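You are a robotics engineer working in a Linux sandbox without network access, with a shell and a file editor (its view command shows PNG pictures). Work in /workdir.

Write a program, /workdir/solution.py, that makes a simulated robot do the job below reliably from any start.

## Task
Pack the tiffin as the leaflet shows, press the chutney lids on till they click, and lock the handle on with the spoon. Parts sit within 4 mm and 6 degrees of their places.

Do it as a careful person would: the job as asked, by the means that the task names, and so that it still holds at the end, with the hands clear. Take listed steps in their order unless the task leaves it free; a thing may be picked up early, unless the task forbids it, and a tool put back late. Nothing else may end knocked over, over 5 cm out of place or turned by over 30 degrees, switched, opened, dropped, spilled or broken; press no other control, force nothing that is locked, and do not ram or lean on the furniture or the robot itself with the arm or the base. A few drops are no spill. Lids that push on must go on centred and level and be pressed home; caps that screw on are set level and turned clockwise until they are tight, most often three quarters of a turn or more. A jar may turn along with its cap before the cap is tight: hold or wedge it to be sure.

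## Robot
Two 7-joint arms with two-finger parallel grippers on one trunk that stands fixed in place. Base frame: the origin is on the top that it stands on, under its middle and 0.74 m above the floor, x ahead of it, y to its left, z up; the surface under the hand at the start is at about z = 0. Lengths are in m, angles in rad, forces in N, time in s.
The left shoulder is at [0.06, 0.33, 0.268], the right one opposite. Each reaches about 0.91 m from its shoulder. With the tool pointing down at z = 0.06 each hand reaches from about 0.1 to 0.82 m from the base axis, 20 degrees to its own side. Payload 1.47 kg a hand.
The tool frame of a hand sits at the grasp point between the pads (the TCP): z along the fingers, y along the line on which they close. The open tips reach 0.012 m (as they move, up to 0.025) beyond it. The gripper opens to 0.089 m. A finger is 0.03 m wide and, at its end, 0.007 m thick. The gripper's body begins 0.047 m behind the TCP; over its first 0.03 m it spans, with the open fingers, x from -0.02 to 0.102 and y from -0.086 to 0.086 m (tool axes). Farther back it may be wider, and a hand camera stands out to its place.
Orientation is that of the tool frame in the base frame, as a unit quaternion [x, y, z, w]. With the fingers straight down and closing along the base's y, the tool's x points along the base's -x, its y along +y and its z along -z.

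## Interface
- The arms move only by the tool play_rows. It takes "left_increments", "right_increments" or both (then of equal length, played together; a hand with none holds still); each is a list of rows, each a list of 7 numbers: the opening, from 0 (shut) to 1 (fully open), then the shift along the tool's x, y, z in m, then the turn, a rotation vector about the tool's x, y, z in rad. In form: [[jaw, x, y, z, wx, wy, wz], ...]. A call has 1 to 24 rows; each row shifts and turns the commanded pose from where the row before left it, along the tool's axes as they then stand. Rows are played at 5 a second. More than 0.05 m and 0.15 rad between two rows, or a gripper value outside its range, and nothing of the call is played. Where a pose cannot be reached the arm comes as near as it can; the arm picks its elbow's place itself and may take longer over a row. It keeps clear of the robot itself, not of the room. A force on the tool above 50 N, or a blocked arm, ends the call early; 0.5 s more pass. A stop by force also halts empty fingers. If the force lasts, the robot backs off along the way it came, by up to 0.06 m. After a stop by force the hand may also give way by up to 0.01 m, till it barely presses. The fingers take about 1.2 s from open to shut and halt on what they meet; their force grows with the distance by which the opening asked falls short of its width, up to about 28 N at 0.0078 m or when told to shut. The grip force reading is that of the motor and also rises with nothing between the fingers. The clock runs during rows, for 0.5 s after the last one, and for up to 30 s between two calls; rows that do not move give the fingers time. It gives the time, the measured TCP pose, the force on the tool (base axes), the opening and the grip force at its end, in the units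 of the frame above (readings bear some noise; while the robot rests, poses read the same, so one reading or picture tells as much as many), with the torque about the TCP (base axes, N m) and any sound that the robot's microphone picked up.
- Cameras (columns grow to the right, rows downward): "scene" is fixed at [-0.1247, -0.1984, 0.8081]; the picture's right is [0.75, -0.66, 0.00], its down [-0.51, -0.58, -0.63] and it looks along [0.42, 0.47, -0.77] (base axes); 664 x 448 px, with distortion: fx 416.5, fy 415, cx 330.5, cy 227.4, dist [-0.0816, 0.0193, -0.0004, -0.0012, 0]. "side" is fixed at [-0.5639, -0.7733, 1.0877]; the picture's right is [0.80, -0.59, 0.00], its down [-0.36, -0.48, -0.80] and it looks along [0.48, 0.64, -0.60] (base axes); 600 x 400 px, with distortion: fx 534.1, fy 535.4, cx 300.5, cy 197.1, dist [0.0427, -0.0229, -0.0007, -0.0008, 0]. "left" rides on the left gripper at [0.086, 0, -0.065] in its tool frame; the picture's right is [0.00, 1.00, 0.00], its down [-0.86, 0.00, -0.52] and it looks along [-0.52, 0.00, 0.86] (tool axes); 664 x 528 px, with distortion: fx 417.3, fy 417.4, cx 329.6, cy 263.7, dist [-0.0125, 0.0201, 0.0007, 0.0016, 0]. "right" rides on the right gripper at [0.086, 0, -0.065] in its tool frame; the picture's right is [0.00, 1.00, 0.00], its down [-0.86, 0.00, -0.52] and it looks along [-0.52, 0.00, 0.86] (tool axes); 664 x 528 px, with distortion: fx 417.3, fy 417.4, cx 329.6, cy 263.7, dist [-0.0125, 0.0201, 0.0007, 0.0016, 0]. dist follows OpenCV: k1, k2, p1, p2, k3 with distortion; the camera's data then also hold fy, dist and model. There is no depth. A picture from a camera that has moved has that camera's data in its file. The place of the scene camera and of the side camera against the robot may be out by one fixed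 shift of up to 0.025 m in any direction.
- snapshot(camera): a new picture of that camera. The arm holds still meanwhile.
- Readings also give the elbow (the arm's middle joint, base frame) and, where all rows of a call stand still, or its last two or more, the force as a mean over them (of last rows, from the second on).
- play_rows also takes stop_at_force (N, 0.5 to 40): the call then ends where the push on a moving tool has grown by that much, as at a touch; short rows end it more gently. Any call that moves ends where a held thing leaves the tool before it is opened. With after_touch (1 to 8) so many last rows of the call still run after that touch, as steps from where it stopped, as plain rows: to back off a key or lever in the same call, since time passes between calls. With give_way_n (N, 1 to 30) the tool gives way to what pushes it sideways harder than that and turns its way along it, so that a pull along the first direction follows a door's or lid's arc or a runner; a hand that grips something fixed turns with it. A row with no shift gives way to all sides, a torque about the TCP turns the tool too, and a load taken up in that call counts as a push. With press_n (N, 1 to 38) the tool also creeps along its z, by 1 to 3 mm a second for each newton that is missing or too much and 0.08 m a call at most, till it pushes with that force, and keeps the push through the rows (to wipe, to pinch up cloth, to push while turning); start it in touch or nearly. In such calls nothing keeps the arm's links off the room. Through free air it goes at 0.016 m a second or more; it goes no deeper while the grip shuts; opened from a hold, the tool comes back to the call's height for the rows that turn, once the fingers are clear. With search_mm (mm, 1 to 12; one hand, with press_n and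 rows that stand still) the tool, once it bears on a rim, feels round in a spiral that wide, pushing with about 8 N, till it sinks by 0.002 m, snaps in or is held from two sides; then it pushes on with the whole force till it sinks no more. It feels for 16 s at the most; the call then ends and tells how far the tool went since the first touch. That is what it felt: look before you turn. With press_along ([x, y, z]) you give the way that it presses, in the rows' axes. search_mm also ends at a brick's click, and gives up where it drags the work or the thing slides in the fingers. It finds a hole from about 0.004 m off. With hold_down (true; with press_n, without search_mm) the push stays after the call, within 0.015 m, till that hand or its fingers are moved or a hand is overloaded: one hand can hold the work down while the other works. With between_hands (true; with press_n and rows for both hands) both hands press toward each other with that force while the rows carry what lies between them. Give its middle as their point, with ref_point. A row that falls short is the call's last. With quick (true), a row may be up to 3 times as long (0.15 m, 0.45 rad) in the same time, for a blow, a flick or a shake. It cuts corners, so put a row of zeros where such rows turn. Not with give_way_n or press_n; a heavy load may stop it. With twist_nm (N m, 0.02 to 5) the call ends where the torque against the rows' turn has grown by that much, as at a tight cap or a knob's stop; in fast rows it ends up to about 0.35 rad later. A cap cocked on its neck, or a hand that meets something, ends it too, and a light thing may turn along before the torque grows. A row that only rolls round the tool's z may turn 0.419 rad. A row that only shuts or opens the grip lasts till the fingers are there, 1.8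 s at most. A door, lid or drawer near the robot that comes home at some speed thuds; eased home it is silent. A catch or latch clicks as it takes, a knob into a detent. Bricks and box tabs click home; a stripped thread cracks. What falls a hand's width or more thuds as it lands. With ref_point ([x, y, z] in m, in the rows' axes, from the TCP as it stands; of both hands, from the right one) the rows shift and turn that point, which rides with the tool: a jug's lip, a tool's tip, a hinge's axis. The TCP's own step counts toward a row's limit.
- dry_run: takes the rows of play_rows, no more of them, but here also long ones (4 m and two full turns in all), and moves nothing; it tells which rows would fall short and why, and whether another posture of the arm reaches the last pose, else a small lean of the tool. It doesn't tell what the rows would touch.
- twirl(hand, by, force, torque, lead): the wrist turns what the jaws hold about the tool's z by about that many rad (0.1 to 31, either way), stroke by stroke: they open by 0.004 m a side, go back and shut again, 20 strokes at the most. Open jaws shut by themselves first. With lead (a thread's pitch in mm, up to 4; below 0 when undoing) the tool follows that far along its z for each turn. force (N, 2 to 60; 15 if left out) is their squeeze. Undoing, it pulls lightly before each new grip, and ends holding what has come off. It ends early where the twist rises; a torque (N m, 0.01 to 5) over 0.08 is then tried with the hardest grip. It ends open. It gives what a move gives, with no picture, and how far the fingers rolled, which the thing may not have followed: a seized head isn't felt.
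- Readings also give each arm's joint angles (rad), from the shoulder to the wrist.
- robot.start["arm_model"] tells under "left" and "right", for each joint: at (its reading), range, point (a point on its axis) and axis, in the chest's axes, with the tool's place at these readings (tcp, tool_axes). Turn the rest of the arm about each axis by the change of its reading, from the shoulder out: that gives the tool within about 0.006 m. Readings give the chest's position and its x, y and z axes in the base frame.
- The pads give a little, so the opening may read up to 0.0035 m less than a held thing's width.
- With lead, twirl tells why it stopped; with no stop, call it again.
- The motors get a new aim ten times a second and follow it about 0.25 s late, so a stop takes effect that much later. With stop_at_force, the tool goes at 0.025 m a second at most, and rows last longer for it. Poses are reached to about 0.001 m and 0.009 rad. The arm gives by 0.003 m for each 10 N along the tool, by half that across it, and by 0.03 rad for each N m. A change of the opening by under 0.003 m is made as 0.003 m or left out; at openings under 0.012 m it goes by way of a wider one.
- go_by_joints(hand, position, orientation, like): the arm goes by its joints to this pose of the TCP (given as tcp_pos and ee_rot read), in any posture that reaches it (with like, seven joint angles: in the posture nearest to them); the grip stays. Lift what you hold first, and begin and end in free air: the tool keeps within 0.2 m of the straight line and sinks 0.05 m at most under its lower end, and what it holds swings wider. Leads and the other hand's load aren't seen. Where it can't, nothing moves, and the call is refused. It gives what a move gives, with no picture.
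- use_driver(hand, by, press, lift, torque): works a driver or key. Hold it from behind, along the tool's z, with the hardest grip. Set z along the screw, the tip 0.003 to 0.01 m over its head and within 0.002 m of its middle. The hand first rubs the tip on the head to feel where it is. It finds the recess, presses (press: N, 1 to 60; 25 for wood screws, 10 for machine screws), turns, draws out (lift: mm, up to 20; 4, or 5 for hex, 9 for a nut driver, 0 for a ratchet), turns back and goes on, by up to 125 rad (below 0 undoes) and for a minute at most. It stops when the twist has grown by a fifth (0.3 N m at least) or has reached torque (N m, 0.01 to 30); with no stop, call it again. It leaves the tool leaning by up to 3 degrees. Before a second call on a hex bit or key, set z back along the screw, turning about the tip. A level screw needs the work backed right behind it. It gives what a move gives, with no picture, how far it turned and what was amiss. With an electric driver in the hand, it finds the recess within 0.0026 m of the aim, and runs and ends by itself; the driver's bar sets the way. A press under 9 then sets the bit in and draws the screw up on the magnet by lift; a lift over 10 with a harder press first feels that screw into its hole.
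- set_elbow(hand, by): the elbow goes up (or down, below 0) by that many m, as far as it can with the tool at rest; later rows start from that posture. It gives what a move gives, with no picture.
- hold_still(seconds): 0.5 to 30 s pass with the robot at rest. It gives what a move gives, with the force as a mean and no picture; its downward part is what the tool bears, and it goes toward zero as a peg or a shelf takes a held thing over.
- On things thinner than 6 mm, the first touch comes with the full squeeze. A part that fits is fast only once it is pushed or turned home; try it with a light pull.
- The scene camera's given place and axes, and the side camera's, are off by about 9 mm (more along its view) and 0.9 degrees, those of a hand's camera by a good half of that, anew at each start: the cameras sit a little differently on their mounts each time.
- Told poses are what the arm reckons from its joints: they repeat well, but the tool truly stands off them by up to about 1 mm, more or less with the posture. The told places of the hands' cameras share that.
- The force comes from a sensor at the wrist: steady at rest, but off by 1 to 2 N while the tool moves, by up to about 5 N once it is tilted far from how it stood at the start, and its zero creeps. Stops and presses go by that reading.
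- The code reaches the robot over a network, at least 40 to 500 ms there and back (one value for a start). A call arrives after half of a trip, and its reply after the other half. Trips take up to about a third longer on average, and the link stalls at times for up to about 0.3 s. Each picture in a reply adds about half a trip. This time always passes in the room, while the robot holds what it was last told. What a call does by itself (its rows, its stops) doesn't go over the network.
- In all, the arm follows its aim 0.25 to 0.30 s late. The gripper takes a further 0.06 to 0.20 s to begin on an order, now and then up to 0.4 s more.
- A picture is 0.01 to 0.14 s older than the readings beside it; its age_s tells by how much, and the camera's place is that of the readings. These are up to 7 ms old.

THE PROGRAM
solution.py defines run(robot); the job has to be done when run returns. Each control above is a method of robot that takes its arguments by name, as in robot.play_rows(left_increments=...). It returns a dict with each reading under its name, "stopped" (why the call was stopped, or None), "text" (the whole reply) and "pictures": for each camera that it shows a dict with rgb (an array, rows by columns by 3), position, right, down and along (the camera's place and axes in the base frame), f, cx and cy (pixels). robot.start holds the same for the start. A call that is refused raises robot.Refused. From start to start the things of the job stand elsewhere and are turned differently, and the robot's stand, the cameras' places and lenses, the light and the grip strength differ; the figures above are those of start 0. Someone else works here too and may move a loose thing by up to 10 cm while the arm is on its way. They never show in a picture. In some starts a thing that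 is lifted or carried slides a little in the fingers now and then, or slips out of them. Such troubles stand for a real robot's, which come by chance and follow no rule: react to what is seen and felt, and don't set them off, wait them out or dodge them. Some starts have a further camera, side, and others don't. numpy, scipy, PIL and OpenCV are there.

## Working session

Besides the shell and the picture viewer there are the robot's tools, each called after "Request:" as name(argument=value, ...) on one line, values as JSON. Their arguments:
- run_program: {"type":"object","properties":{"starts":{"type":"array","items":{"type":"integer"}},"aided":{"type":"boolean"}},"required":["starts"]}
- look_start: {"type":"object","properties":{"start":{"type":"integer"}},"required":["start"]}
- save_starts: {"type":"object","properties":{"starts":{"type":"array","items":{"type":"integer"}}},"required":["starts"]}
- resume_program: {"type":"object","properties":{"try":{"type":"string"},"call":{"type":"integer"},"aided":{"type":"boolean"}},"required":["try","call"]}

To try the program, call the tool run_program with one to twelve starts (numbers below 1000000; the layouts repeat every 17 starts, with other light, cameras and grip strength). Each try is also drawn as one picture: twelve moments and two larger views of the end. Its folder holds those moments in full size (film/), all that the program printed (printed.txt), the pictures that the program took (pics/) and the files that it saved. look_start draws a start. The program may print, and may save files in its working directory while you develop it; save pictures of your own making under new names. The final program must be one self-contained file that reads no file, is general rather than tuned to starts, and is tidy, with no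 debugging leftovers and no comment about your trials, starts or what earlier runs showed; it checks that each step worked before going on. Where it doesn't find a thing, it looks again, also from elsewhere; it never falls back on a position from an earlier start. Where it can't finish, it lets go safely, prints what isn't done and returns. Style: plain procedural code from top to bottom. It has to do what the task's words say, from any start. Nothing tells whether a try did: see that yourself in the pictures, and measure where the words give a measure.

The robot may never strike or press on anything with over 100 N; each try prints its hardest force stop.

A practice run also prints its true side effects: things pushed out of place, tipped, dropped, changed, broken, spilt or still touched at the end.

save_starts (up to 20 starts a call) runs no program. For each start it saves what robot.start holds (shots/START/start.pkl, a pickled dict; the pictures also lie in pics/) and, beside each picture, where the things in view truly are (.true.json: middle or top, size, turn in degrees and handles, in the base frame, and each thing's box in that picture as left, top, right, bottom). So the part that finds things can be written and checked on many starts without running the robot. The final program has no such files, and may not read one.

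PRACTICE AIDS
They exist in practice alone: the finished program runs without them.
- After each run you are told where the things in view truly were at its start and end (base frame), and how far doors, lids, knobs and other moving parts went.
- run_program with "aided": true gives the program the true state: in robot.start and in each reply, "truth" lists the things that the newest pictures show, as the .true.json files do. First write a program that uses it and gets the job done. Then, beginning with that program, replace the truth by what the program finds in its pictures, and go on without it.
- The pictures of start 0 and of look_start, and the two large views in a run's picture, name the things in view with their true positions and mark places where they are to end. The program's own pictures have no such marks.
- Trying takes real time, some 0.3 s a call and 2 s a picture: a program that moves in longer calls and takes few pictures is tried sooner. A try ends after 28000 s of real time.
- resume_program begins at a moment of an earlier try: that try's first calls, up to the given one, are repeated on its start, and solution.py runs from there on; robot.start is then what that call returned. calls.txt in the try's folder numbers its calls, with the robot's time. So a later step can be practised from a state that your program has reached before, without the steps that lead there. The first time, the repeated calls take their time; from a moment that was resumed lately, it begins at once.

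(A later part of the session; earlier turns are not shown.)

```bash
cd /workdir && cat src/m3_pics.py src/m4_shapes.py
```

```text
# ---------------------------------------------------------------- pictures

WOOD = np.array([0.45, 0.33, 0.22])
ROOM_BOX = (0, 1.0, -0.9, 1.2)
ROOM_STEP = 0.004


def finger_hulls(opening):
    """Convex pieces of the two fingers, as corner points in the tool frame."""
    half, tip = opening / 2, tip_reach(opening)
    boxes = [((-0.0155, 0.0155), (half - 0.0005, half + 0.0075), (tip - 0.045, tip + 0.0005)),
             ((-0.01, 0.01), (half, half + 0.014), (tip - 0.045, tip - 0.008)),
             ((-0.01, 0.01), (half, half + 0.021), (tip - 0.08, tip - 0.033)),
             ((-0.008, 0.008), (half, half + 0.05), (tip - 0.08, tip - 0.05))]
    return [np.array(list(itertools.product(*box))) * (1, side, 1) for box in boxes for side in (1, -1)]


def develop(raw, hand, tool, opening):
    """Turns a camera's reply into a picture that knows where it was taken from."""
    turn = Rotation.from_matrix(np.c_[raw["right"], raw["down"], raw["along"]])
    picture = {"hand": hand, "tool": tool, "opening": opening, "raw": np.asarray(raw["rgb"], np.uint8),
               "told": frame(raw["position"], turn.as_matrix()), "dist": np.array(raw.get("dist", np.zeros(5)), float),
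               "lens": np.array([[raw["f"], 0, raw["cx"]], [0, raw.get("fy", raw["f"]), raw["cy"]], [0, 0, 1]])}
    correct(picture)
    return picture


def correct(picture):
    """Applies what is known of the camera's mount and colour cast, and masks the fingers."""
    hand = picture["hand"]
    picture["pose"] = picture["told"] @ twist(state["mount"][hand])
    picture["rgb"] = cv2.GaussianBlur(picture["raw"] * np.float32(state["balance"][hand]), (0, 0), 0.7)
    picture["field"] = edge_field(picture["rgb"], 6)
    picture["seen"] = np.zeros(picture["raw"].shape[:2], np.uint8)
    picture["seen"][3:-3, 3:-3] = 1
    picture["seen"] = masked(picture, [moved(picture["tool"], hull) for hull in finger_hulls(picture["opening"])])["seen"]


def take_picture(hand):
    call("hold_still", seconds=0.5)
    reply = call("snapshot", camera=hand)
    keep(reply["pictures"][hand], reply, hand, state.get("tag", ""))  #DBG
    return develop(reply["pictures"][hand], hand, tool_now(hand), opening_now(hand))


def project(picture, points):
    """Pixel coordinates of points in the base frame."""
    local = (points - picture["pose"][:3, 3]) @ picture["pose"][:3, :3]
    depth = np.maximum(local[..., 2], 0.004)
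    x, y = local[..., 0] / depth, local[..., 1] / depth
    k1, k2, p1, p2, k3 = picture["dist"]
    a, b = np.clip(x, -1.1, 1.1), np.clip(y, -1.1, 1.1)
    r2 = a * a + b * b
    gain = 1 + r2 * (k1 + r2 * (k2 + r2 * k3))
    lens = picture["lens"]
    return np.stack([lens[0, 0] * (x * gain + 2 * p1 * a * b + p2 * (r2 + 2 * a * a)) + lens[0, 2],
                     lens[1, 1] * (y * gain + p1 * (r2 + 2 * b * b) + 2 * p2 * a * b) + lens[1, 2]], axis=-1)


def rays(picture, pixels):
    """Directions through pixels, in the camera's own axes."""
    flat = cv2.undistortPoints(np.array(pixels, float).reshape(-1, 1, 2), picture["lens"], picture["dist"])
    return np.c_[flat.reshape(-1, 2), np.ones(len(flat))]


def sample(image, pixels):
    """Image values at a list or a table of pixel positions; zero outside the image."""
    table = np.float32(pixels).reshape(-1, pixels.shape[-2], 2)
    return cv2.remap(image, table, None, cv2.INTER_LINEAR).reshape(pixels.shape[:-1] + image.shape[2:])


def outline(picture, points):
    return cv2.convexHull(np.int32(np.round(np.clip(project(picture, points), -20000, 20000))))


def masked(picture, hulls, window=None):
    """The picture without what lies behind some convex bodies, or outside a convex window."""
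    seen = picture["seen"].copy()
    if window is not None:
        seen &= cv2.erode(cv2.fillConvexPoly(np.zeros_like(seen), outline(picture, window), 1), np.ones((5, 5)))
    for hull in hulls:
        cv2.fillConvexPoly(seen, outline(picture, hull), 0)
        cv2.polylines(seen, [outline(picture, hull)], True, 0, 6)
    return dict(picture, seen=seen)


def shares(rgb):
    return rgb / (rgb.sum(axis=-1, keepdims=True) + 1e-3)


def level_grid(box, height, step):
    """Points of a level rectangle (x from, x to, y from, y to); rows run along y and columns along x."""
    x, y = np.meshgrid(np.arange(box[0], box[1], step), np.arange(box[2], box[3], step))
    return np.dstack([x, y, np.full_like(x, height)])


def balance_colours(pictures):
    """Channel gains that take a camera's colour cast out of the table top."""
    grid = level_grid((0.1, 0.5, -0.4, 0.45), 0, 0.005)
    seen = np.vstack([sample(picture["raw"], project(picture, grid))[sample(picture["seen"], project(picture, grid)) > 0]
                      for picture in pictures])
    tints = shares(np.float32(seen[(seen.max(axis=1) < 250) & (seen.max(axis=1) > 50)]))
    warmth = tints[:, 0] - tints[:, 2]
    return WOOD / np.median(tints[warmth > 0.6 * np.percentile(warmth, 85)], axis=0)


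def bare_table(pictures, grid):
    """For each point of a grid on the table: in how many pictures it is in view, and in how many it is bare wood."""
    views, bare = np.zeros(grid.shape[:2]), np.zeros(grid.shape[:2])
    for picture in pictures:
        pixels, eye = project(picture, grid), picture["pose"][:3, 3]
        seen = (sample(picture["seen"], pixels) > 0) & (np.linalg.norm(grid - eye, axis=2) < 2.2 * eye[2])
        red, green, blue = np.moveaxis(shares(sample(picture["rgb"], pixels)), 2, 0)
        views += seen
        bare += seen & (red - blue > 0.115) & (abs(green - WOOD[1]) < 0.035)
    return views, bare


def measure_room(pictures):
    """Finds the two walls and the leaflets' stands from where the bare table ends."""
    grid = level_grid(ROOM_BOX, 0, ROOM_STEP)
    views, bare = bare_table(pictures, grid)
    labels, _ = ndimage.label(ndimage.binary_opening(bare > 0.3 * views, iterations=2))
    table = labels == np.bincount(labels[labels > 0]).argmax()
    x, y = grid[0, :, 0], grid[:, 0, 1]
    left = np.percentile(np.where(table, y[:, None], -1).max(axis=0)[(x > 0.1) & (x < 0.62)], 80)
    depth = np.where(table, x, 0).max(axis=1)
    near = depth[(y < left) & (y > left - 1.05)]
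    front = np.percentile(near, 88)
    leaflets = []
    if np.any(near < front - 0.1):
        foot = np.median(near[near < front - 0.1])
        covered = ndimage.binary_opening((depth < foot + 0.018) & (y < left - 0.15), iterations=4)
        for rows, in ndimage.find_objects(ndimage.label(covered | ndimage.binary_closing(covered, iterations=8))[0]):
            if len(y[rows]) * ROOM_STEP > 0.15:
                leaflets.append((foot, y[rows][0] - ROOM_STEP, y[rows][-1] + ROOM_STEP))
    return {"front": front, "left": left, "leaflets": leaflets, "clutter": left, "bare": bare > 0.6 * views}


def matched_rays(pictures):
    """Pairs of rays (picture, picture, ray, ray, weight) that meet the same mark in two pictures."""
    finder, marks, found = cv2.SIFT_create(1200, contrastThreshold=0.015, enable_precise_upscale=True), [], []
    for picture in pictures:
        grey = cv2.cvtColor(picture["raw"], cv2.COLOR_RGB2GRAY)
        spots, looks = finder.detectAndCompute(grey, cv2.erode(picture["seen"], np.ones((15, 15))))
        if len(spots) > 10:
            marks.append((picture, rays(picture, [spot.pt for spot in spots]), np.array([spot.size for spot in spots]),
                          np.sqrt(looks / (looks.sum(axis=1, keepdims=True) + 1e-6))))
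    for first, second in itertools.combinations(marks, 2):
        pairs = np.array([(best.queryIdx, best.trainIdx) for best, next_best in
                          cv2.BFMatcher().knnMatch(first[3], second[3], k=2) if best.distance < 0.75 * next_best.distance])
        if len(pairs) >= 12:
            found.append((first[0], second[0], first[1][pairs[:, 0]], second[1][pairs[:, 1]],
                          np.minimum(1, 4 / first[2][pairs[:, 0]])))
    return found


def ray_misses(matches, mount):
    """By how many pixels matched rays miss each other if the camera sits off its told place by mount."""
    offset, misses = twist(mount), []
    for first, second, first_rays, second_rays, weight in matches:
        step = inverse(first["told"] @ offset) @ second["told"] @ offset
        essential = np.cross(step[:3, 3], step[:3, :3], axis=0)
        a, b = second_rays @ essential.T, first_rays @ essential
        spread = np.sqrt((a[:, :2] ** 2 + b[:, :2] ** 2).sum(axis=1) + 1e-12)
        misses.append(weight * first["lens"][0, 0] * (first_rays * a).sum(axis=1) / spread)
    return np.concatenate(misses)


def calibrate(hand, pictures):
    """Works out how a hand's camera really sits on its mount."""
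    own = [picture for picture in pictures if picture["hand"] == hand]
    matches, mount = matched_rays(own), state["mount"][hand]
    for scale in (5, 1.5, 0.4) if matches else ():
        mount = least_squares(lambda six: np.r_[ray_misses(matches, six), six * 30], mount, loss="cauchy",
                              f_scale=scale, x_scale=MM, max_nfev=25).x
    note("mount", hand, (mount * 1000).round(2), len(own), len(matches), (abs(ray_misses(matches, mount)) < 0.5).sum(), np.median(abs(ray_misses(matches, mount))))  #DBG
    state["mount"][hand] = mount
    for picture in own:
        correct(picture)


# ---------------------------------------------------------------- the shapes of the parts (drawn in mm)

def ring(radius, z, other_radius=None, x=0.0):
    angles = np.linspace(0, 2 * np.pi, 73)
    return np.c_[x + radius * np.cos(angles), (other_radius or radius) * np.sin(angles), np.full(73, float(z))]


def oblong(x_from, x_to, y_from, y_to, z):
    return np.array([(x_from, y_from, z), (x_to, y_from, z), (x_to, y_to, z), (x_from, y_to, z), (x_from, y_from, z)])


def mirrored(line, signs=((1, 1), (-1, 1), (1, -1), (-1, -1))):
    return [np.array(line, float) * (x, y, 1) for x, y in signs]


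def dotted(lines, gap):
    """Points along some lines, each with its line's direction: rows of x, y, z, dx, dy, dz."""
    rows = [np.zeros((0, 6))]
    for line in lines:
        line = np.array(line, float)
        steps = np.diff(line, axis=0)
        lengths = np.linalg.norm(steps, axis=1) + 1e-9
        ends = np.cumsum(lengths)
        count = max(1, round(ends[-1] / gap))
        along = (np.arange(count) + 0.5) * ends[-1] / count
        index = np.searchsorted(ends, along)
        ways = steps[index] / lengths[index, None]
        rows.append(np.c_[line[index + 1] - ways * (ends[index] - along)[:, None], ways])
    return np.vstack(rows)


def shape(level, plan, patch, edges=(), details=(), bodies=(), period=0.0):
    """A kind of part.

    level: the height of its plainest outline; plan: upright cylinders (x, y, radius, top) that cover it;
    patch: lines along which it shows its colour; edges and details: its sharp upper edges;
    bodies: convex pieces that show as outlines; period: the turn after which it looks the same.
    """
    return {"level": level * MM, "top": plan[0][3] * MM, "plan": np.array(plan) * MM, "period": period,
            "patch": dotted([np.array(line) * MM for line in patch], 4 * MM)[:, :3],
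            "edges": dotted([np.array(line) * MM for line in edges], 4 * MM),
            "details": dotted([np.array(line) * MM for line in details], 1.5 * MM),
            "bodies": [np.array(body) * MM for body in bodies]}


def tin_shape(height, dividers):
    ears = [line for y in (10.2, 12.2) for line in mirrored([(61, y, height - 3), (67.5, y, height - 3)])]
    return shape(height, [(0, 0, 60, height), (57, 0, 15, height), (-57, 0, 15, height)], [ring(35, height)],
                 edges=[ring(57, height), ring(60, height)] + dividers, details=ears, period=np.pi)


DIVIDER = mirrored([(-52, 1, 24.5), (52, 1, 24.5)], ((1, 1), (1, -1)))
CROSS_DIVIDER = mirrored([(1, 4, 24.5), (1, 52, 24.5)])
CROSS_EDGES = dotted([line * MM for line in CROSS_DIVIDER], 3 * MM)
UPRIGHTS = mirrored([(x, y, z) for x in (61.5, 64.5)
                     for y, z in ((-9, 3), (-9, 170), (-4, 179), (4, 179), (9, 170), (9, 3))], ((1, 1), (-1, 1)))
SHAPES = {
    "carrier": shape(3, [(0, 0, 66, 3)], [ring(40, 3)], edges=[ring(65, 3)[3:34], ring(65, 3)[39:70]],
                     details=mirrored(oblong(61.5, 64.5, -4, 4, 179), ((1, 1), (-1, 1))), bodies=UPRIGHTS, period=np.pi),
    "two-part tin": tin_shape(50, DIVIDER),
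    "four-part tin": tin_shape(50, DIVIDER + CROSS_DIVIDER),
    "cover": tin_shape(18, []),
    "handle": shape(2.5, [(0, y, 16, 50) for y in (-28, -9, 9, 28)] + [(x, 0, 20, 3) for x in (-60, -30, 30, 60)],
                    mirrored([(35, 8, 2.5), (55, 8, 2.5)]),
                    edges=mirrored([(14, 16, 2.5), (71, 16, 2.5)]) + mirrored([(76, 0, 2.5), (76, 12, 2.5)])
                    + mirrored([(11, 19, 2.5), (11, 37, 2.5)]),
                    details=mirrored(oblong(60, 66, -10.3, 10.3, 2.5), ((1, 1), (-1, 1))), period=np.pi),
    "spoon": shape(2.5, [(x, 0, 8, 7) for x in range(-88, 50, 16)] + [(64, 0, 15, 7), (80, 0, 15, 7)],
                   [[(-80, 0, 2.5), (85, 0, 2.5)]],
                   edges=mirrored([(-88, 4.5, 2.5), (48, 4.5, 2.5)], ((1, 1), (1, -1))),
                   details=[ring(22, 6.5, 14, 72), [(-88.5, 4.5, 2.5), (-94, 2, 2.5), (-94, -2, 2.5), (-88.5, -4.5, 2.5)]],
                   period=2 * np.pi),
    "roll": shape(11, [(x, 0, 14, 22) for x in range(-30, 31, 10)], [oblong(-32, 32, -6, 6, 15)],
                  bodies=[np.vstack([ring(11, x, 14, 11)[:, ::-1] for x in (-42, 42)])], period=np.pi),
    "laddu": shape(15.5, [(0, 0, 17, 31)], [ring(9, 15.5)],
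                   bodies=[np.vstack([ring(16.3 * np.cos(angle), 15.5 + 15.5 * np.sin(angle))[::2]
                                      for angle in np.linspace(-1.45, 1.45, 17)])]),
    "pot": shape(28, [(0, 0, 20, 28)], [ring(13, 28)], edges=[ring(18.5, 28)],
                 bodies=[np.vstack([ring(20, 0), ring(20, 28)])]),
    "lid": shape(10, [(0, 0, 23, 10.5)], [ring(15, 10.5)],
                 bodies=[np.vstack([ring(23, 0), ring(23, 9.5), ring(22, 10.5)])]),
}
TINTS = {"steel": (0.345, 0.335, 0.045, 0.03), "yellow": (0.47, 0.363, 0.04, 0.022), "orange": (0.55, 0.33, 0.045, 0.03),
         "red": (0.62, 0.21, 0.09, 0.05), "green": (0.29, 0.47, 0.07, 0.07)}
```

```bash
cd /workdir && cat src/m5_fit.py src/m6_look.py src/m7_parts.py
```

```text
# ---------------------------------------------------------------- finding parts in pictures

def likeness(rgb, tint):
    red, green, red_spread, green_spread = TINTS[tint]
    colour = shares(rgb)
    return np.exp(-0.5 * (((colour[..., 0] - red) / red_spread) ** 2 + ((colour[..., 1] - green) / green_spread) ** 2))


def edge_field(rgb, faint):
    """The way across the edge at each pixel as a doubled angle; its length nears 1 where the edge is plain."""
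    across, down = (cv2.Scharr(rgb, cv2.CV_32F, *order, scale=1 / 32) for order in ((1, 0), (0, 1)))
    xx, yy, xy = (cv2.transform(a * b, np.ones((1, 3))) for a, b in ((across, across), (down, down), (across, down)))
    return np.dstack([xx - yy, 2 * xy]) / (xx + yy + faint ** 2)[..., None]


def doubled(normals):
    return np.c_[normals[:, 0] ** 2 - normals[:, 1] ** 2, 2 * normals[:, 0] * normals[:, 1]]


def behind_wall(points, eye, pose, height):
    """Which points the round wall of a tin, or of the stack, hides from the eye."""
    start = moved(inverse(pose), points)
    way = moved(inverse(pose), eye) - start
    a, b = (way[:, :2] ** 2).sum(axis=1) + 1e-12, (way[:, :2] * start[:, :2]).sum(axis=1)
    root = b * b - a * ((start[:, :2] ** 2).sum(axis=1) - 0.0585 ** 2)
    crossings = (-b + np.sqrt(np.maximum(root, 0)) * np.array([[1], [-1]])) / a
    return (root > 0) & np.any((crossings > 0) & (start[:, 2] + crossings * way[:, 2] < height), axis=0)


def edges_in_view(form, pose, picture):
    """The edge points of a part that a picture shows, in the part's frame, and the way across each in the picture."""
    outlines = []
    for body in form["bodies"]:
        corners = cv2.convexHull(np.float32(project(picture, moved(pose, body))), returnPoints=False).ravel()
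        outlines.append(body[np.r_[corners, corners[0]]])
    edges = np.vstack([form["edges"], form["details"], dotted(outlines, 2 * MM if len(outlines) == 1 else 10 * MM)])
    points, eye = moved(pose, edges[:, :3]), picture["pose"][:3, 3]
    pixels = project(picture, points)
    along = project(picture, moved(pose, edges[:, :3] + 0.2 * MM * edges[:, 3:])) - pixels
    shown = sample(picture["seen"], pixels) > 0
    for wall in picture.get("walls", []) + ([(pose, form["top"] - MM)] if form["plan"][0, 2] == 60 * MM else []):
        shown &= ~behind_wall(points, eye, *wall)
    normals = along[:, ::-1] * (1, -1) / (np.linalg.norm(along, axis=1, keepdims=True) + 1e-9)
    return edges[shown, :3], normals[shown]


def views_of(form, pose, pictures):
    views = [(picture, *edges_in_view(form, pose, picture)) for picture in pictures]
    return [view for view in views if len(view[1]) >= 8]


def edge_scores(views, poses):
    """How well the edges agree with the pictures, from 0 to 1, for each of several nearby poses."""
    total = np.zeros(len(poses))
    for picture, points, normals in views:
        pixels = project(picture, points @ poses[:, :3, :3].transpose(0, 2, 1) + poses[:, None, :3, 3])
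        total += (sample(picture["field"], pixels) * doubled(normals)).sum(axis=(1, 2))
    return total / max(16, sum(len(points) for _, points, _ in views))


def edge_score(form, pose, pictures):
    return edge_scores(views_of(form, pose, pictures), pose[None])[0]


def tint_score(form, tint, pose, pictures):
    values = [np.zeros(1)]
    for picture in pictures:
        pixels = project(picture, moved(pose, form["patch"]))
        values.append(likeness(sample(picture["rgb"], pixels), tint)[sample(picture["seen"], pixels) > 0])
    return np.concatenate(values).mean()


def nearest_edges(picture, pixels, normals, reach):
    """How far along each normal the picture's edge lies, in pixels, and how plain it is."""
    steps = np.arange(-2 * reach - 1, 2 * reach + 1.1, 0.25)
    profile = sample(picture["rgb"], pixels[:, None] + steps[:, None] * normals[:, None])
    slope = np.linalg.norm(ndimage.gaussian_filter1d(profile, 2, axis=1, order=1, mode="nearest"), axis=2) * 4
    before, here, after = slope[:, :-2], slope[:, 1:-1], slope[:, 2:]
    merit = ((here >= before) & (here > after)) * here / (here + 12) * np.exp(-0.5 * (steps[1:-1] / reach) ** 2)
    best = (np.arange(len(pixels)), merit.argmax(axis=1))
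    between = (after[best] - before[best]) / (2 * (2 * here[best] - before[best] - after[best]) + 1e-6)
    return steps[1:-1][best[1]] + 0.25 * np.clip(between, -1, 1), (merit[best] > 0) * here[best] ** 2 / (here[best] ** 2 + 40)


def fit(form, pose, pictures, spread, pivot=None):
    """Moves a part's pose until its edges lie on those of the pictures.

    spread is how far it may be off: three shifts and three turns in the axes of pivot.
    """
    pivot, spread = pose if pivot is None else pivot, np.array(spread) + 1e-7
    rest = inverse(pivot) @ pose
    views, chance, six = views_of(form, pose, pictures), np.random.default_rng(0), np.zeros(6)
    for width in (1, 0.7, 0.4, 0.25, 0.15, 0.08):
        tries = six + np.vstack([np.zeros(6), chance.normal(size=(300, 6))]) * spread * width
        poses = np.tile(np.eye(4), (len(tries), 1, 1))
        poses[:, :3, 3], poses[:, :3, :3] = tries[:, :3], Rotation.from_rotvec(tries[:, 3:]).as_matrix()
        six = tries[(edge_scores(views, pivot @ poses @ rest) - 0.003 * ((tries / spread) ** 2).sum(axis=1)).argmax()]
    for reach in (2.5, 2, 1.5, 1.5):
        poses = [pivot @ twist(six + change) @ rest for change in np.vstack([np.zeros(6), np.diag(spread) * 0.01])]
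        rows = [np.zeros((0, 8))]
        for picture, points, normals in views_of(form, poses[0], pictures):
            pixels = np.array([project(picture, moved(nearby, points)) for nearby in poses])
            slopes = ((pixels[1:] - pixels[0]) * normals).sum(axis=2).T * 100
            rows.append(np.column_stack([slopes, *nearest_edges(picture, pixels[0], normals, reach)]))
        rows, step = np.vstack(rows), np.zeros(6)
        for _ in range(5):
            weight = rows[:, 7] / (1 + ((rows[:, 6] - rows[:, :6] @ step) / (0.5 * reach)) ** 2)
            weighted = rows[:, :6].T * weight
            step = np.linalg.solve(weighted @ rows[:, :6] + np.eye(6), weighted @ rows[:, 6] - six / spread)
        six = six + step * spread
    return pivot @ twist(six) @ rest


def level_spread(form, shift, rise=0.0):
    return shift, shift, rise, 0, 0, shift / 0.06 if form["period"] else 0


def best_views(pictures, pose, count=5):
    """The pictures that see a place from nearest and steepest."""
    def cost(picture):
        way = picture["pose"][:3, 3] - pose[:3, 3]
        return way @ way / way[2]
    near = moved(pose, ring(0.03, 0.02)[::9])
    return sorted((picture for picture in pictures if sample(picture["seen"], project(picture, near)).mean() > 0.6),
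                  key=cost)[:count]


def likely_places(form, tint, pictures, box, floor, count):
    """Rough poses at which the pictures, laid flat at the part's height, show its outline and its colour."""
    step = 1.5 * MM
    size = int((np.hypot(*form["plan"][:, :2].T) + form["plan"][:, 2]).max() / step) + 3
    grid = level_grid(np.add(box, np.array([-1, 1, -1, 1]) * size * step), floor + form["level"], step).astype(np.float32)
    layers, weights = np.zeros(grid.shape, np.float32), np.full(grid.shape[:2], 0.05, np.float32)
    for picture in pictures:
        eye = picture["pose"][:3, 3]
        near = np.ix_(abs(grid[:, 0, 1] - eye[1]) < 0.4, abs(grid[0, :, 0] - eye[0]) < 0.4)
        if min(grid[near].shape) < 3:
            continue
        pixels = project(picture, grid[near])
        flat = cv2.GaussianBlur(sample(picture["rgb"], pixels), (0, 0), 0.6)
        weight = sample(picture["seen"], pixels) * ((eye[2] - grid[0, 0, 2]) / np.linalg.norm(grid[near] - eye, axis=2)) ** 4
        layers[near] += np.dstack([edge_field(flat, 8), likeness(flat, tint)]) * weight[..., None]
        weights[near] += weight
    layers = cv2.split(layers / weights[..., None])
    outlines = [body[np.r_[corners, corners[0]]] for body in form["bodies"]
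                for corners in [cv2.convexHull(np.float32(body[:, :2]), returnPoints=False).ravel()]]
    edges = form["edges"][abs(form["edges"][:, 2] - form["level"]) < 2 * MM]
    edges = dotted(outlines, 2 * MM) if len(outlines) == 1 else np.vstack(
        [edges, form["details"][(abs(form["details"][:, 2] - form["level"]) < 5 * MM) & (len(form["plan"]) > 3)][::2]])
    best, best_yaw = np.zeros(weights.shape), np.zeros(weights.shape)
    for yaw in np.arange(0, form["period"], 2 / size) if len(form["plan"]) > 3 else [0.0]:
        stencil = np.zeros((2 * size + 1, 2 * size + 1, 3), np.float32)
        cells = np.int32(np.round(moved(at(yaw=yaw), edges[:, :3]) / step)) + size
        np.add.at(stencil[..., :2], (cells[:, 1], cells[:, 0]), -doubled(moved(at(yaw=yaw), edges[:, 3:])) / len(cells))
        cells = np.int32(np.round(moved(at(yaw=yaw), form["patch"]) / step)) + size
        np.add.at(stencil[..., 2], (cells[:, 1], cells[:, 0]), 1 / len(cells))
        first, second, colour = (cv2.filter2D(layer, -1, mask, borderType=cv2.BORDER_CONSTANT)
                                 for layer, mask in zip(layers, cv2.split(stencil)))
        score = (first + second) * (colour + 0.1)
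        best_yaw[score > best] = yaw
        best = np.maximum(best, score)
    peaks = np.argwhere((best == ndimage.maximum_filter(best, 15)) & (best > 0.04))
    peaks = sorted(map(tuple, peaks), key=lambda peak: -best[peak])[:count]
    return [at(*grid[peak][:2], floor, best_yaw[peak]) for peak in peaks]


def detect(kind, tint, pictures, box, floor, count):
    """Sightings (score, pose) of a kind of part that stands on a level at height floor within a box, best first."""
    form, found = SHAPES[kind], []
    for pose in likely_places(form, tint, pictures, box, floor, count):
        near = best_views(pictures, pose)
        if form["period"] and len(form["plan"]) <= 3:
            pose = fit(form, pose, near, (2 * MM, 2 * MM, 0, 0, 0, 0))
            pose = max((pose @ at(yaw=yaw) for yaw in np.arange(0, np.pi, 1.5 * DEG)),
                       key=lambda turned: edge_score(form, turned, near[:3]))
        pose = fit(form, pose, near, level_spread(form, 1.5 * MM, 0.3 * MM))
        score = edge_score(form, pose, near) * min(1, 1.6 * tint_score(form, tint, pose, near))
        if kind.endswith("tin"):
            crossed = edge_score(dict(form, edges=CROSS_EDGES, details=CROSS_EDGES[:0]), pose, near) > 0.3
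            score *= crossed == (kind == "four-part tin")
        found.append((score, pose))
    return sorted(found, key=lambda sighting: -sighting[0])


# ---------------------------------------------------------------- looking round

SIGHT = np.array([-0.33, 0, 0.944])
HEADINGS = np.arange(12) * 30 * DEG


def eye_on(spot, distance, heading, pitch=0.0, lean=0.0):
    """The tool pose from which the hand's camera sees a spot clear of the fingers."""
    axes = (tool_down(heading=heading, pitch=pitch) @ twist([0, 0, 0, lean, 0, 0]))[:3, :3]
    return frame(spot - axes @ (LENS + distance * SIGHT), axes)


def parking_posture(hand):
    """A posture high up and as far to the arm's own side as the room allows."""
    around = (POLE_BALLS, np.zeros((0, 4)))
    for bearing in -SENSE[hand] * np.arange(1.1, -0.5, -0.1):
        x, y = SHOULDER[hand][:2] + 0.3 * np.array([np.cos(bearing), np.sin(bearing)])
        joints = joints_for(hand, tool_down(x, y, 0.36, bearing + np.pi), 0)
        if clearance(hand, joints, hand_balls(FULL_OPEN), around) > 0.045:
            break
    return joints


def park(hand):
    goal = state["parked"][hand]
    return np.abs(joints_now(hand) - goal).max() < 0.05 or travel(hand, goal)


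def look_from(hand, tools):
    """Takes a picture from the first of some tool poses that the arm can get to."""
    around, wrists = surroundings(hand), dict.fromkeys([wrist_of(hand, joints_now(hand)), WRISTS[0]])
    for wrist, tool in itertools.product(wrists, tools):
        joints = best_posture(hand, wrist, tool, hand_balls(opening_now(hand)), around, margin=0.012)
        if joints is not None and travel(hand, joints):
            return [take_picture(hand)]
    return []


def look_round_the_room():
    """Each hand turns on the spot and takes pictures, before any arm goes anywhere."""
    pictures = []
    for hand in HANDS:
        joints, own = joints_now(hand), []
        for roll in np.copysign(1, joints[6]) * np.linspace(2.6, -2.6, 6):
            if go_to_posture(hand, np.r_[joints[:6], roll]) or not own:
                own.append(take_picture(hand))
        state["balance"][hand] = balance_colours(own)
        for picture in own:
            correct(picture)
        pictures += own
    state["room"] = measure_room(pictures)
    state["parked"] = {hand: parking_posture(hand) for hand in HANDS}
    note("room", [state["room"][key] for key in ("front", "left", "leaflets")])  #DBG
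    return pictures


def survey(hand, phase=0):
    """Pictures of the hand's side of the table, from all sorts of heights and angles."""
    manners = ((0.34, 0, 0), (0.36, -0.35, 0.2), (0.45, 0.2, -0.25), (0.33, -0.2, -0.25), (0.42, 0.1, 0.3))
    room, pictures = state["room"], []
    ends = (room["left"] - 0.14, room["left"] - 1.0)
    rows = np.linspace(ends[0], min(0.15, ends[0] - 0.3), 3) if hand == "left" else \
        np.linspace(ends[1], max(0.0, ends[1] + 0.3), 3)
    spots = [(x, y, 0) for index, y in enumerate(rows) for x in (0.17, 0.35, 0.52)[::1 - 2 * (index % 2)]]
    park(OTHER[hand])
    for index, spot in enumerate(spots, phase):
        distance, pitch, lean = manners[index % len(manners)]
        headings = sorted(HEADINGS, key=lambda heading: -np.cos(heading - 1.3 * index))
        pictures += look_from(hand, [eye_on(np.array(spot), distance + more, heading, pitch, lean)
                                     for more in (0, 0.05) for heading in headings])
    return pictures


# ---------------------------------------------------------------- the parts and their places

# In the leaflet's order: name, kind, tint, the part that it goes onto, and its place on that in mm.
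LEAFLET = (
    ("carrier", "carrier", "steel", "carrier", (0, 0, 0)),
    ("lower tin", "two-part tin", "steel", "carrier", (0, 0, 3)),
    ("first roll", "roll", "yellow", "lower tin", (0, 19, 6.5)),
    ("second roll", "roll", "yellow", "lower tin", (0, -19, 6.5)),
    ("middle tin", "two-part tin", "steel", "carrier", (0, 0, 47.5)),
    ("red pot", "pot", "red", "middle tin", (0, 28.5, 6.5)),
    ("green pot", "pot", "green", "middle tin", (0, -28.5, 6.5)),
    ("red lid", "lid", "red", "red pot", (0, 0, 21)),
    ("green lid", "lid", "green", "green pot", (0, 0, 21)),
    ("upper tin", "four-part tin", "steel", "carrier", (0, 0, 92)),
    ("first laddu", "laddu", "orange", "upper tin", (22, 22, 6.5)),
    ("second laddu", "laddu", "orange", "upper tin", (-22, -22, 6.5)),
    ("third laddu", "laddu", "orange", "upper tin", (-22, 22, 6.5)),
    ("fourth laddu", "laddu", "orange", "upper tin", (22, -22, 6.5)),
    ("cover", "cover", "steel", "carrier", (0, 0, 136.5)),
    ("handle", "handle", "steel", "carrier", (0, 0, 154.5)),
    ("spoon", "spoon", "steel", "carrier", (15.7, 0, 157.6)),
)
RESTS_AT = {"roll": 4 * MM, "laddu": 4 * MM, "spoon": 16 * MM}
VESSELS = ("two-part tin", "four-part tin", "cover")
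UPRIGHT_TOP = 179 * MM


def posts_of(kind, pose):
    """Upright cylinders (x, y, radius, top) that cover a part."""
    plan = SHAPES[kind]["plan"]
    if kind == "carrier":
        plan = np.vstack([plan, list(itertools.product((0.063, -0.063), (0.005, -0.005), [0.005], [UPRIGHT_TOP]))])
    return np.insert(moved(pose, plan[:, [0, 1, 3]]), 2, plan[:, 2], axis=1)


def known_parts(ignore=()):
    return [part for name, part in state["parts"].items() if name not in ignore and part["pose"] is not None]


def posts_of_things(ignore):
    return np.vstack([np.zeros((0, 4))] + [posts_of(part["kind"], part["pose"]) for part in known_parts(ignore)])


def part_balls(name, pose):
    """Small balls that cover the underside of a part."""
    points = np.vstack([ring(max(radius * share - 4 * MM, MM), 4 * MM)[::3 if radius > 0.03 else 12] + (x, y, 0)
                        for x, y, radius, _ in state["parts"][name]["form"]["plan"]
                        for share in ((0.35, 0.7, 1) if radius > 0.03 else (1,))])
    return np.c_[moved(pose, points), np.full(len(points), 5 * MM)]


def gap_to_part(part, points):
    """How near some points come to a part. Room above it counts threefold."""
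    x, y, z = moved(inverse(part["pose"]), points).T
    kind, plan, radius = part["kind"], part["form"]["plan"], np.hypot(x, y)
    above = 3 * (z - part["form"]["top"])
    if kind in VESSELS:
        gaps = [(abs(radius - 58.5 * MM) - 1.5 * MM, above), (abs(abs(x) - 64 * MM) - 4 * MM, abs(y) - 12 * MM, above)]
        dividers = {"two-part tin": [y], "four-part tin": [x, y], "cover": []}[kind]
        gaps += [(abs(across) - MM, radius - 57 * MM, 3 * (z - 24.5 * MM)) for across in dividers]
    elif kind == "laddu":
        gaps = [(np.hypot(radius, np.maximum(z - 15.5 * MM, 0)) - 16.4 * MM,)]
    else:
        gaps = [(np.hypot(x - post[0], y - post[1]) - post[2], 3 * (z - post[3])) for post in plan]
    if kind == "carrier":
        gaps.append((abs(abs(x) - 63 * MM) - 1.5 * MM, abs(y) - 9 * MM, z - UPRIGHT_TOP))
    return min(np.max(sides, axis=0).min() for sides in gaps)


def overlaps(kind, pose, others):
    """Whether a part in this pose would share its room with one of the others."""
    mine, low = posts_of(kind, pose), pose[2, 3]
    for other in others:
        posts = posts_of(other["kind"], other["pose"])
        reach = mine[:, None, 2] + posts[:, 2] - np.linalg.norm(mine[:, None, :2] - posts[:, :2], axis=2)
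        if reach.max() > 12 * MM and abs(low - other["pose"][2, 3]) < 0.03:
            return True
    return False


def find_parts(pictures):
    """Gives each part the best sighting that is left for it, the plainest first."""
    parts, room = state["parts"].values(), state["room"]
    looks = [(part["kind"], part["tint"]) for part in parts]
    box = (0.03, room["front"], room["left"] - 1.1, room["left"])
    sightings = [(score, pose, look) for look in dict.fromkeys(looks)
                 for score, pose in detect(*look, pictures, box, RESTS_AT.get(look[0], 0), looks.count(look) + 3)]
    for part in parts:
        part["pose"] = None
    for score, pose, look in sorted(sightings, key=lambda sighting: -sighting[0]):
        wanting = [part for part in parts if part["pose"] is None and (part["kind"], part["tint"]) == look]
        if wanting and score > 0.42 and not overlaps(look[0], pose, known_parts()):
            wanting[0]["pose"] = pose
            note("found", wanting[0]["name"], round(score, 2), pose[:3, 3], round(yaw_of(pose) / DEG, 1), level=2)  #DBG
    return len(known_parts()) == len(parts)


def seat_of(part):
    return state["parts"][part["host"]]["pose"] @ part["place"]


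def top_vessel():
    """The tin or cover that was last put into the carrier, or else the carrier."""
    return [part for part in state["parts"].values() if part["packed"] and part["kind"] in VESSELS + ("carrier",)][-1]


def relocate(part, pose):
    """Notes a part's new pose; what is packed onto it goes along."""
    change, part["pose"] = pose @ inverse(part["pose"]), pose
    for other in state["parts"].values():
        if other["packed"] and other["host"] == part["name"] and other is not part:
            relocate(other, change @ other["pose"])
```

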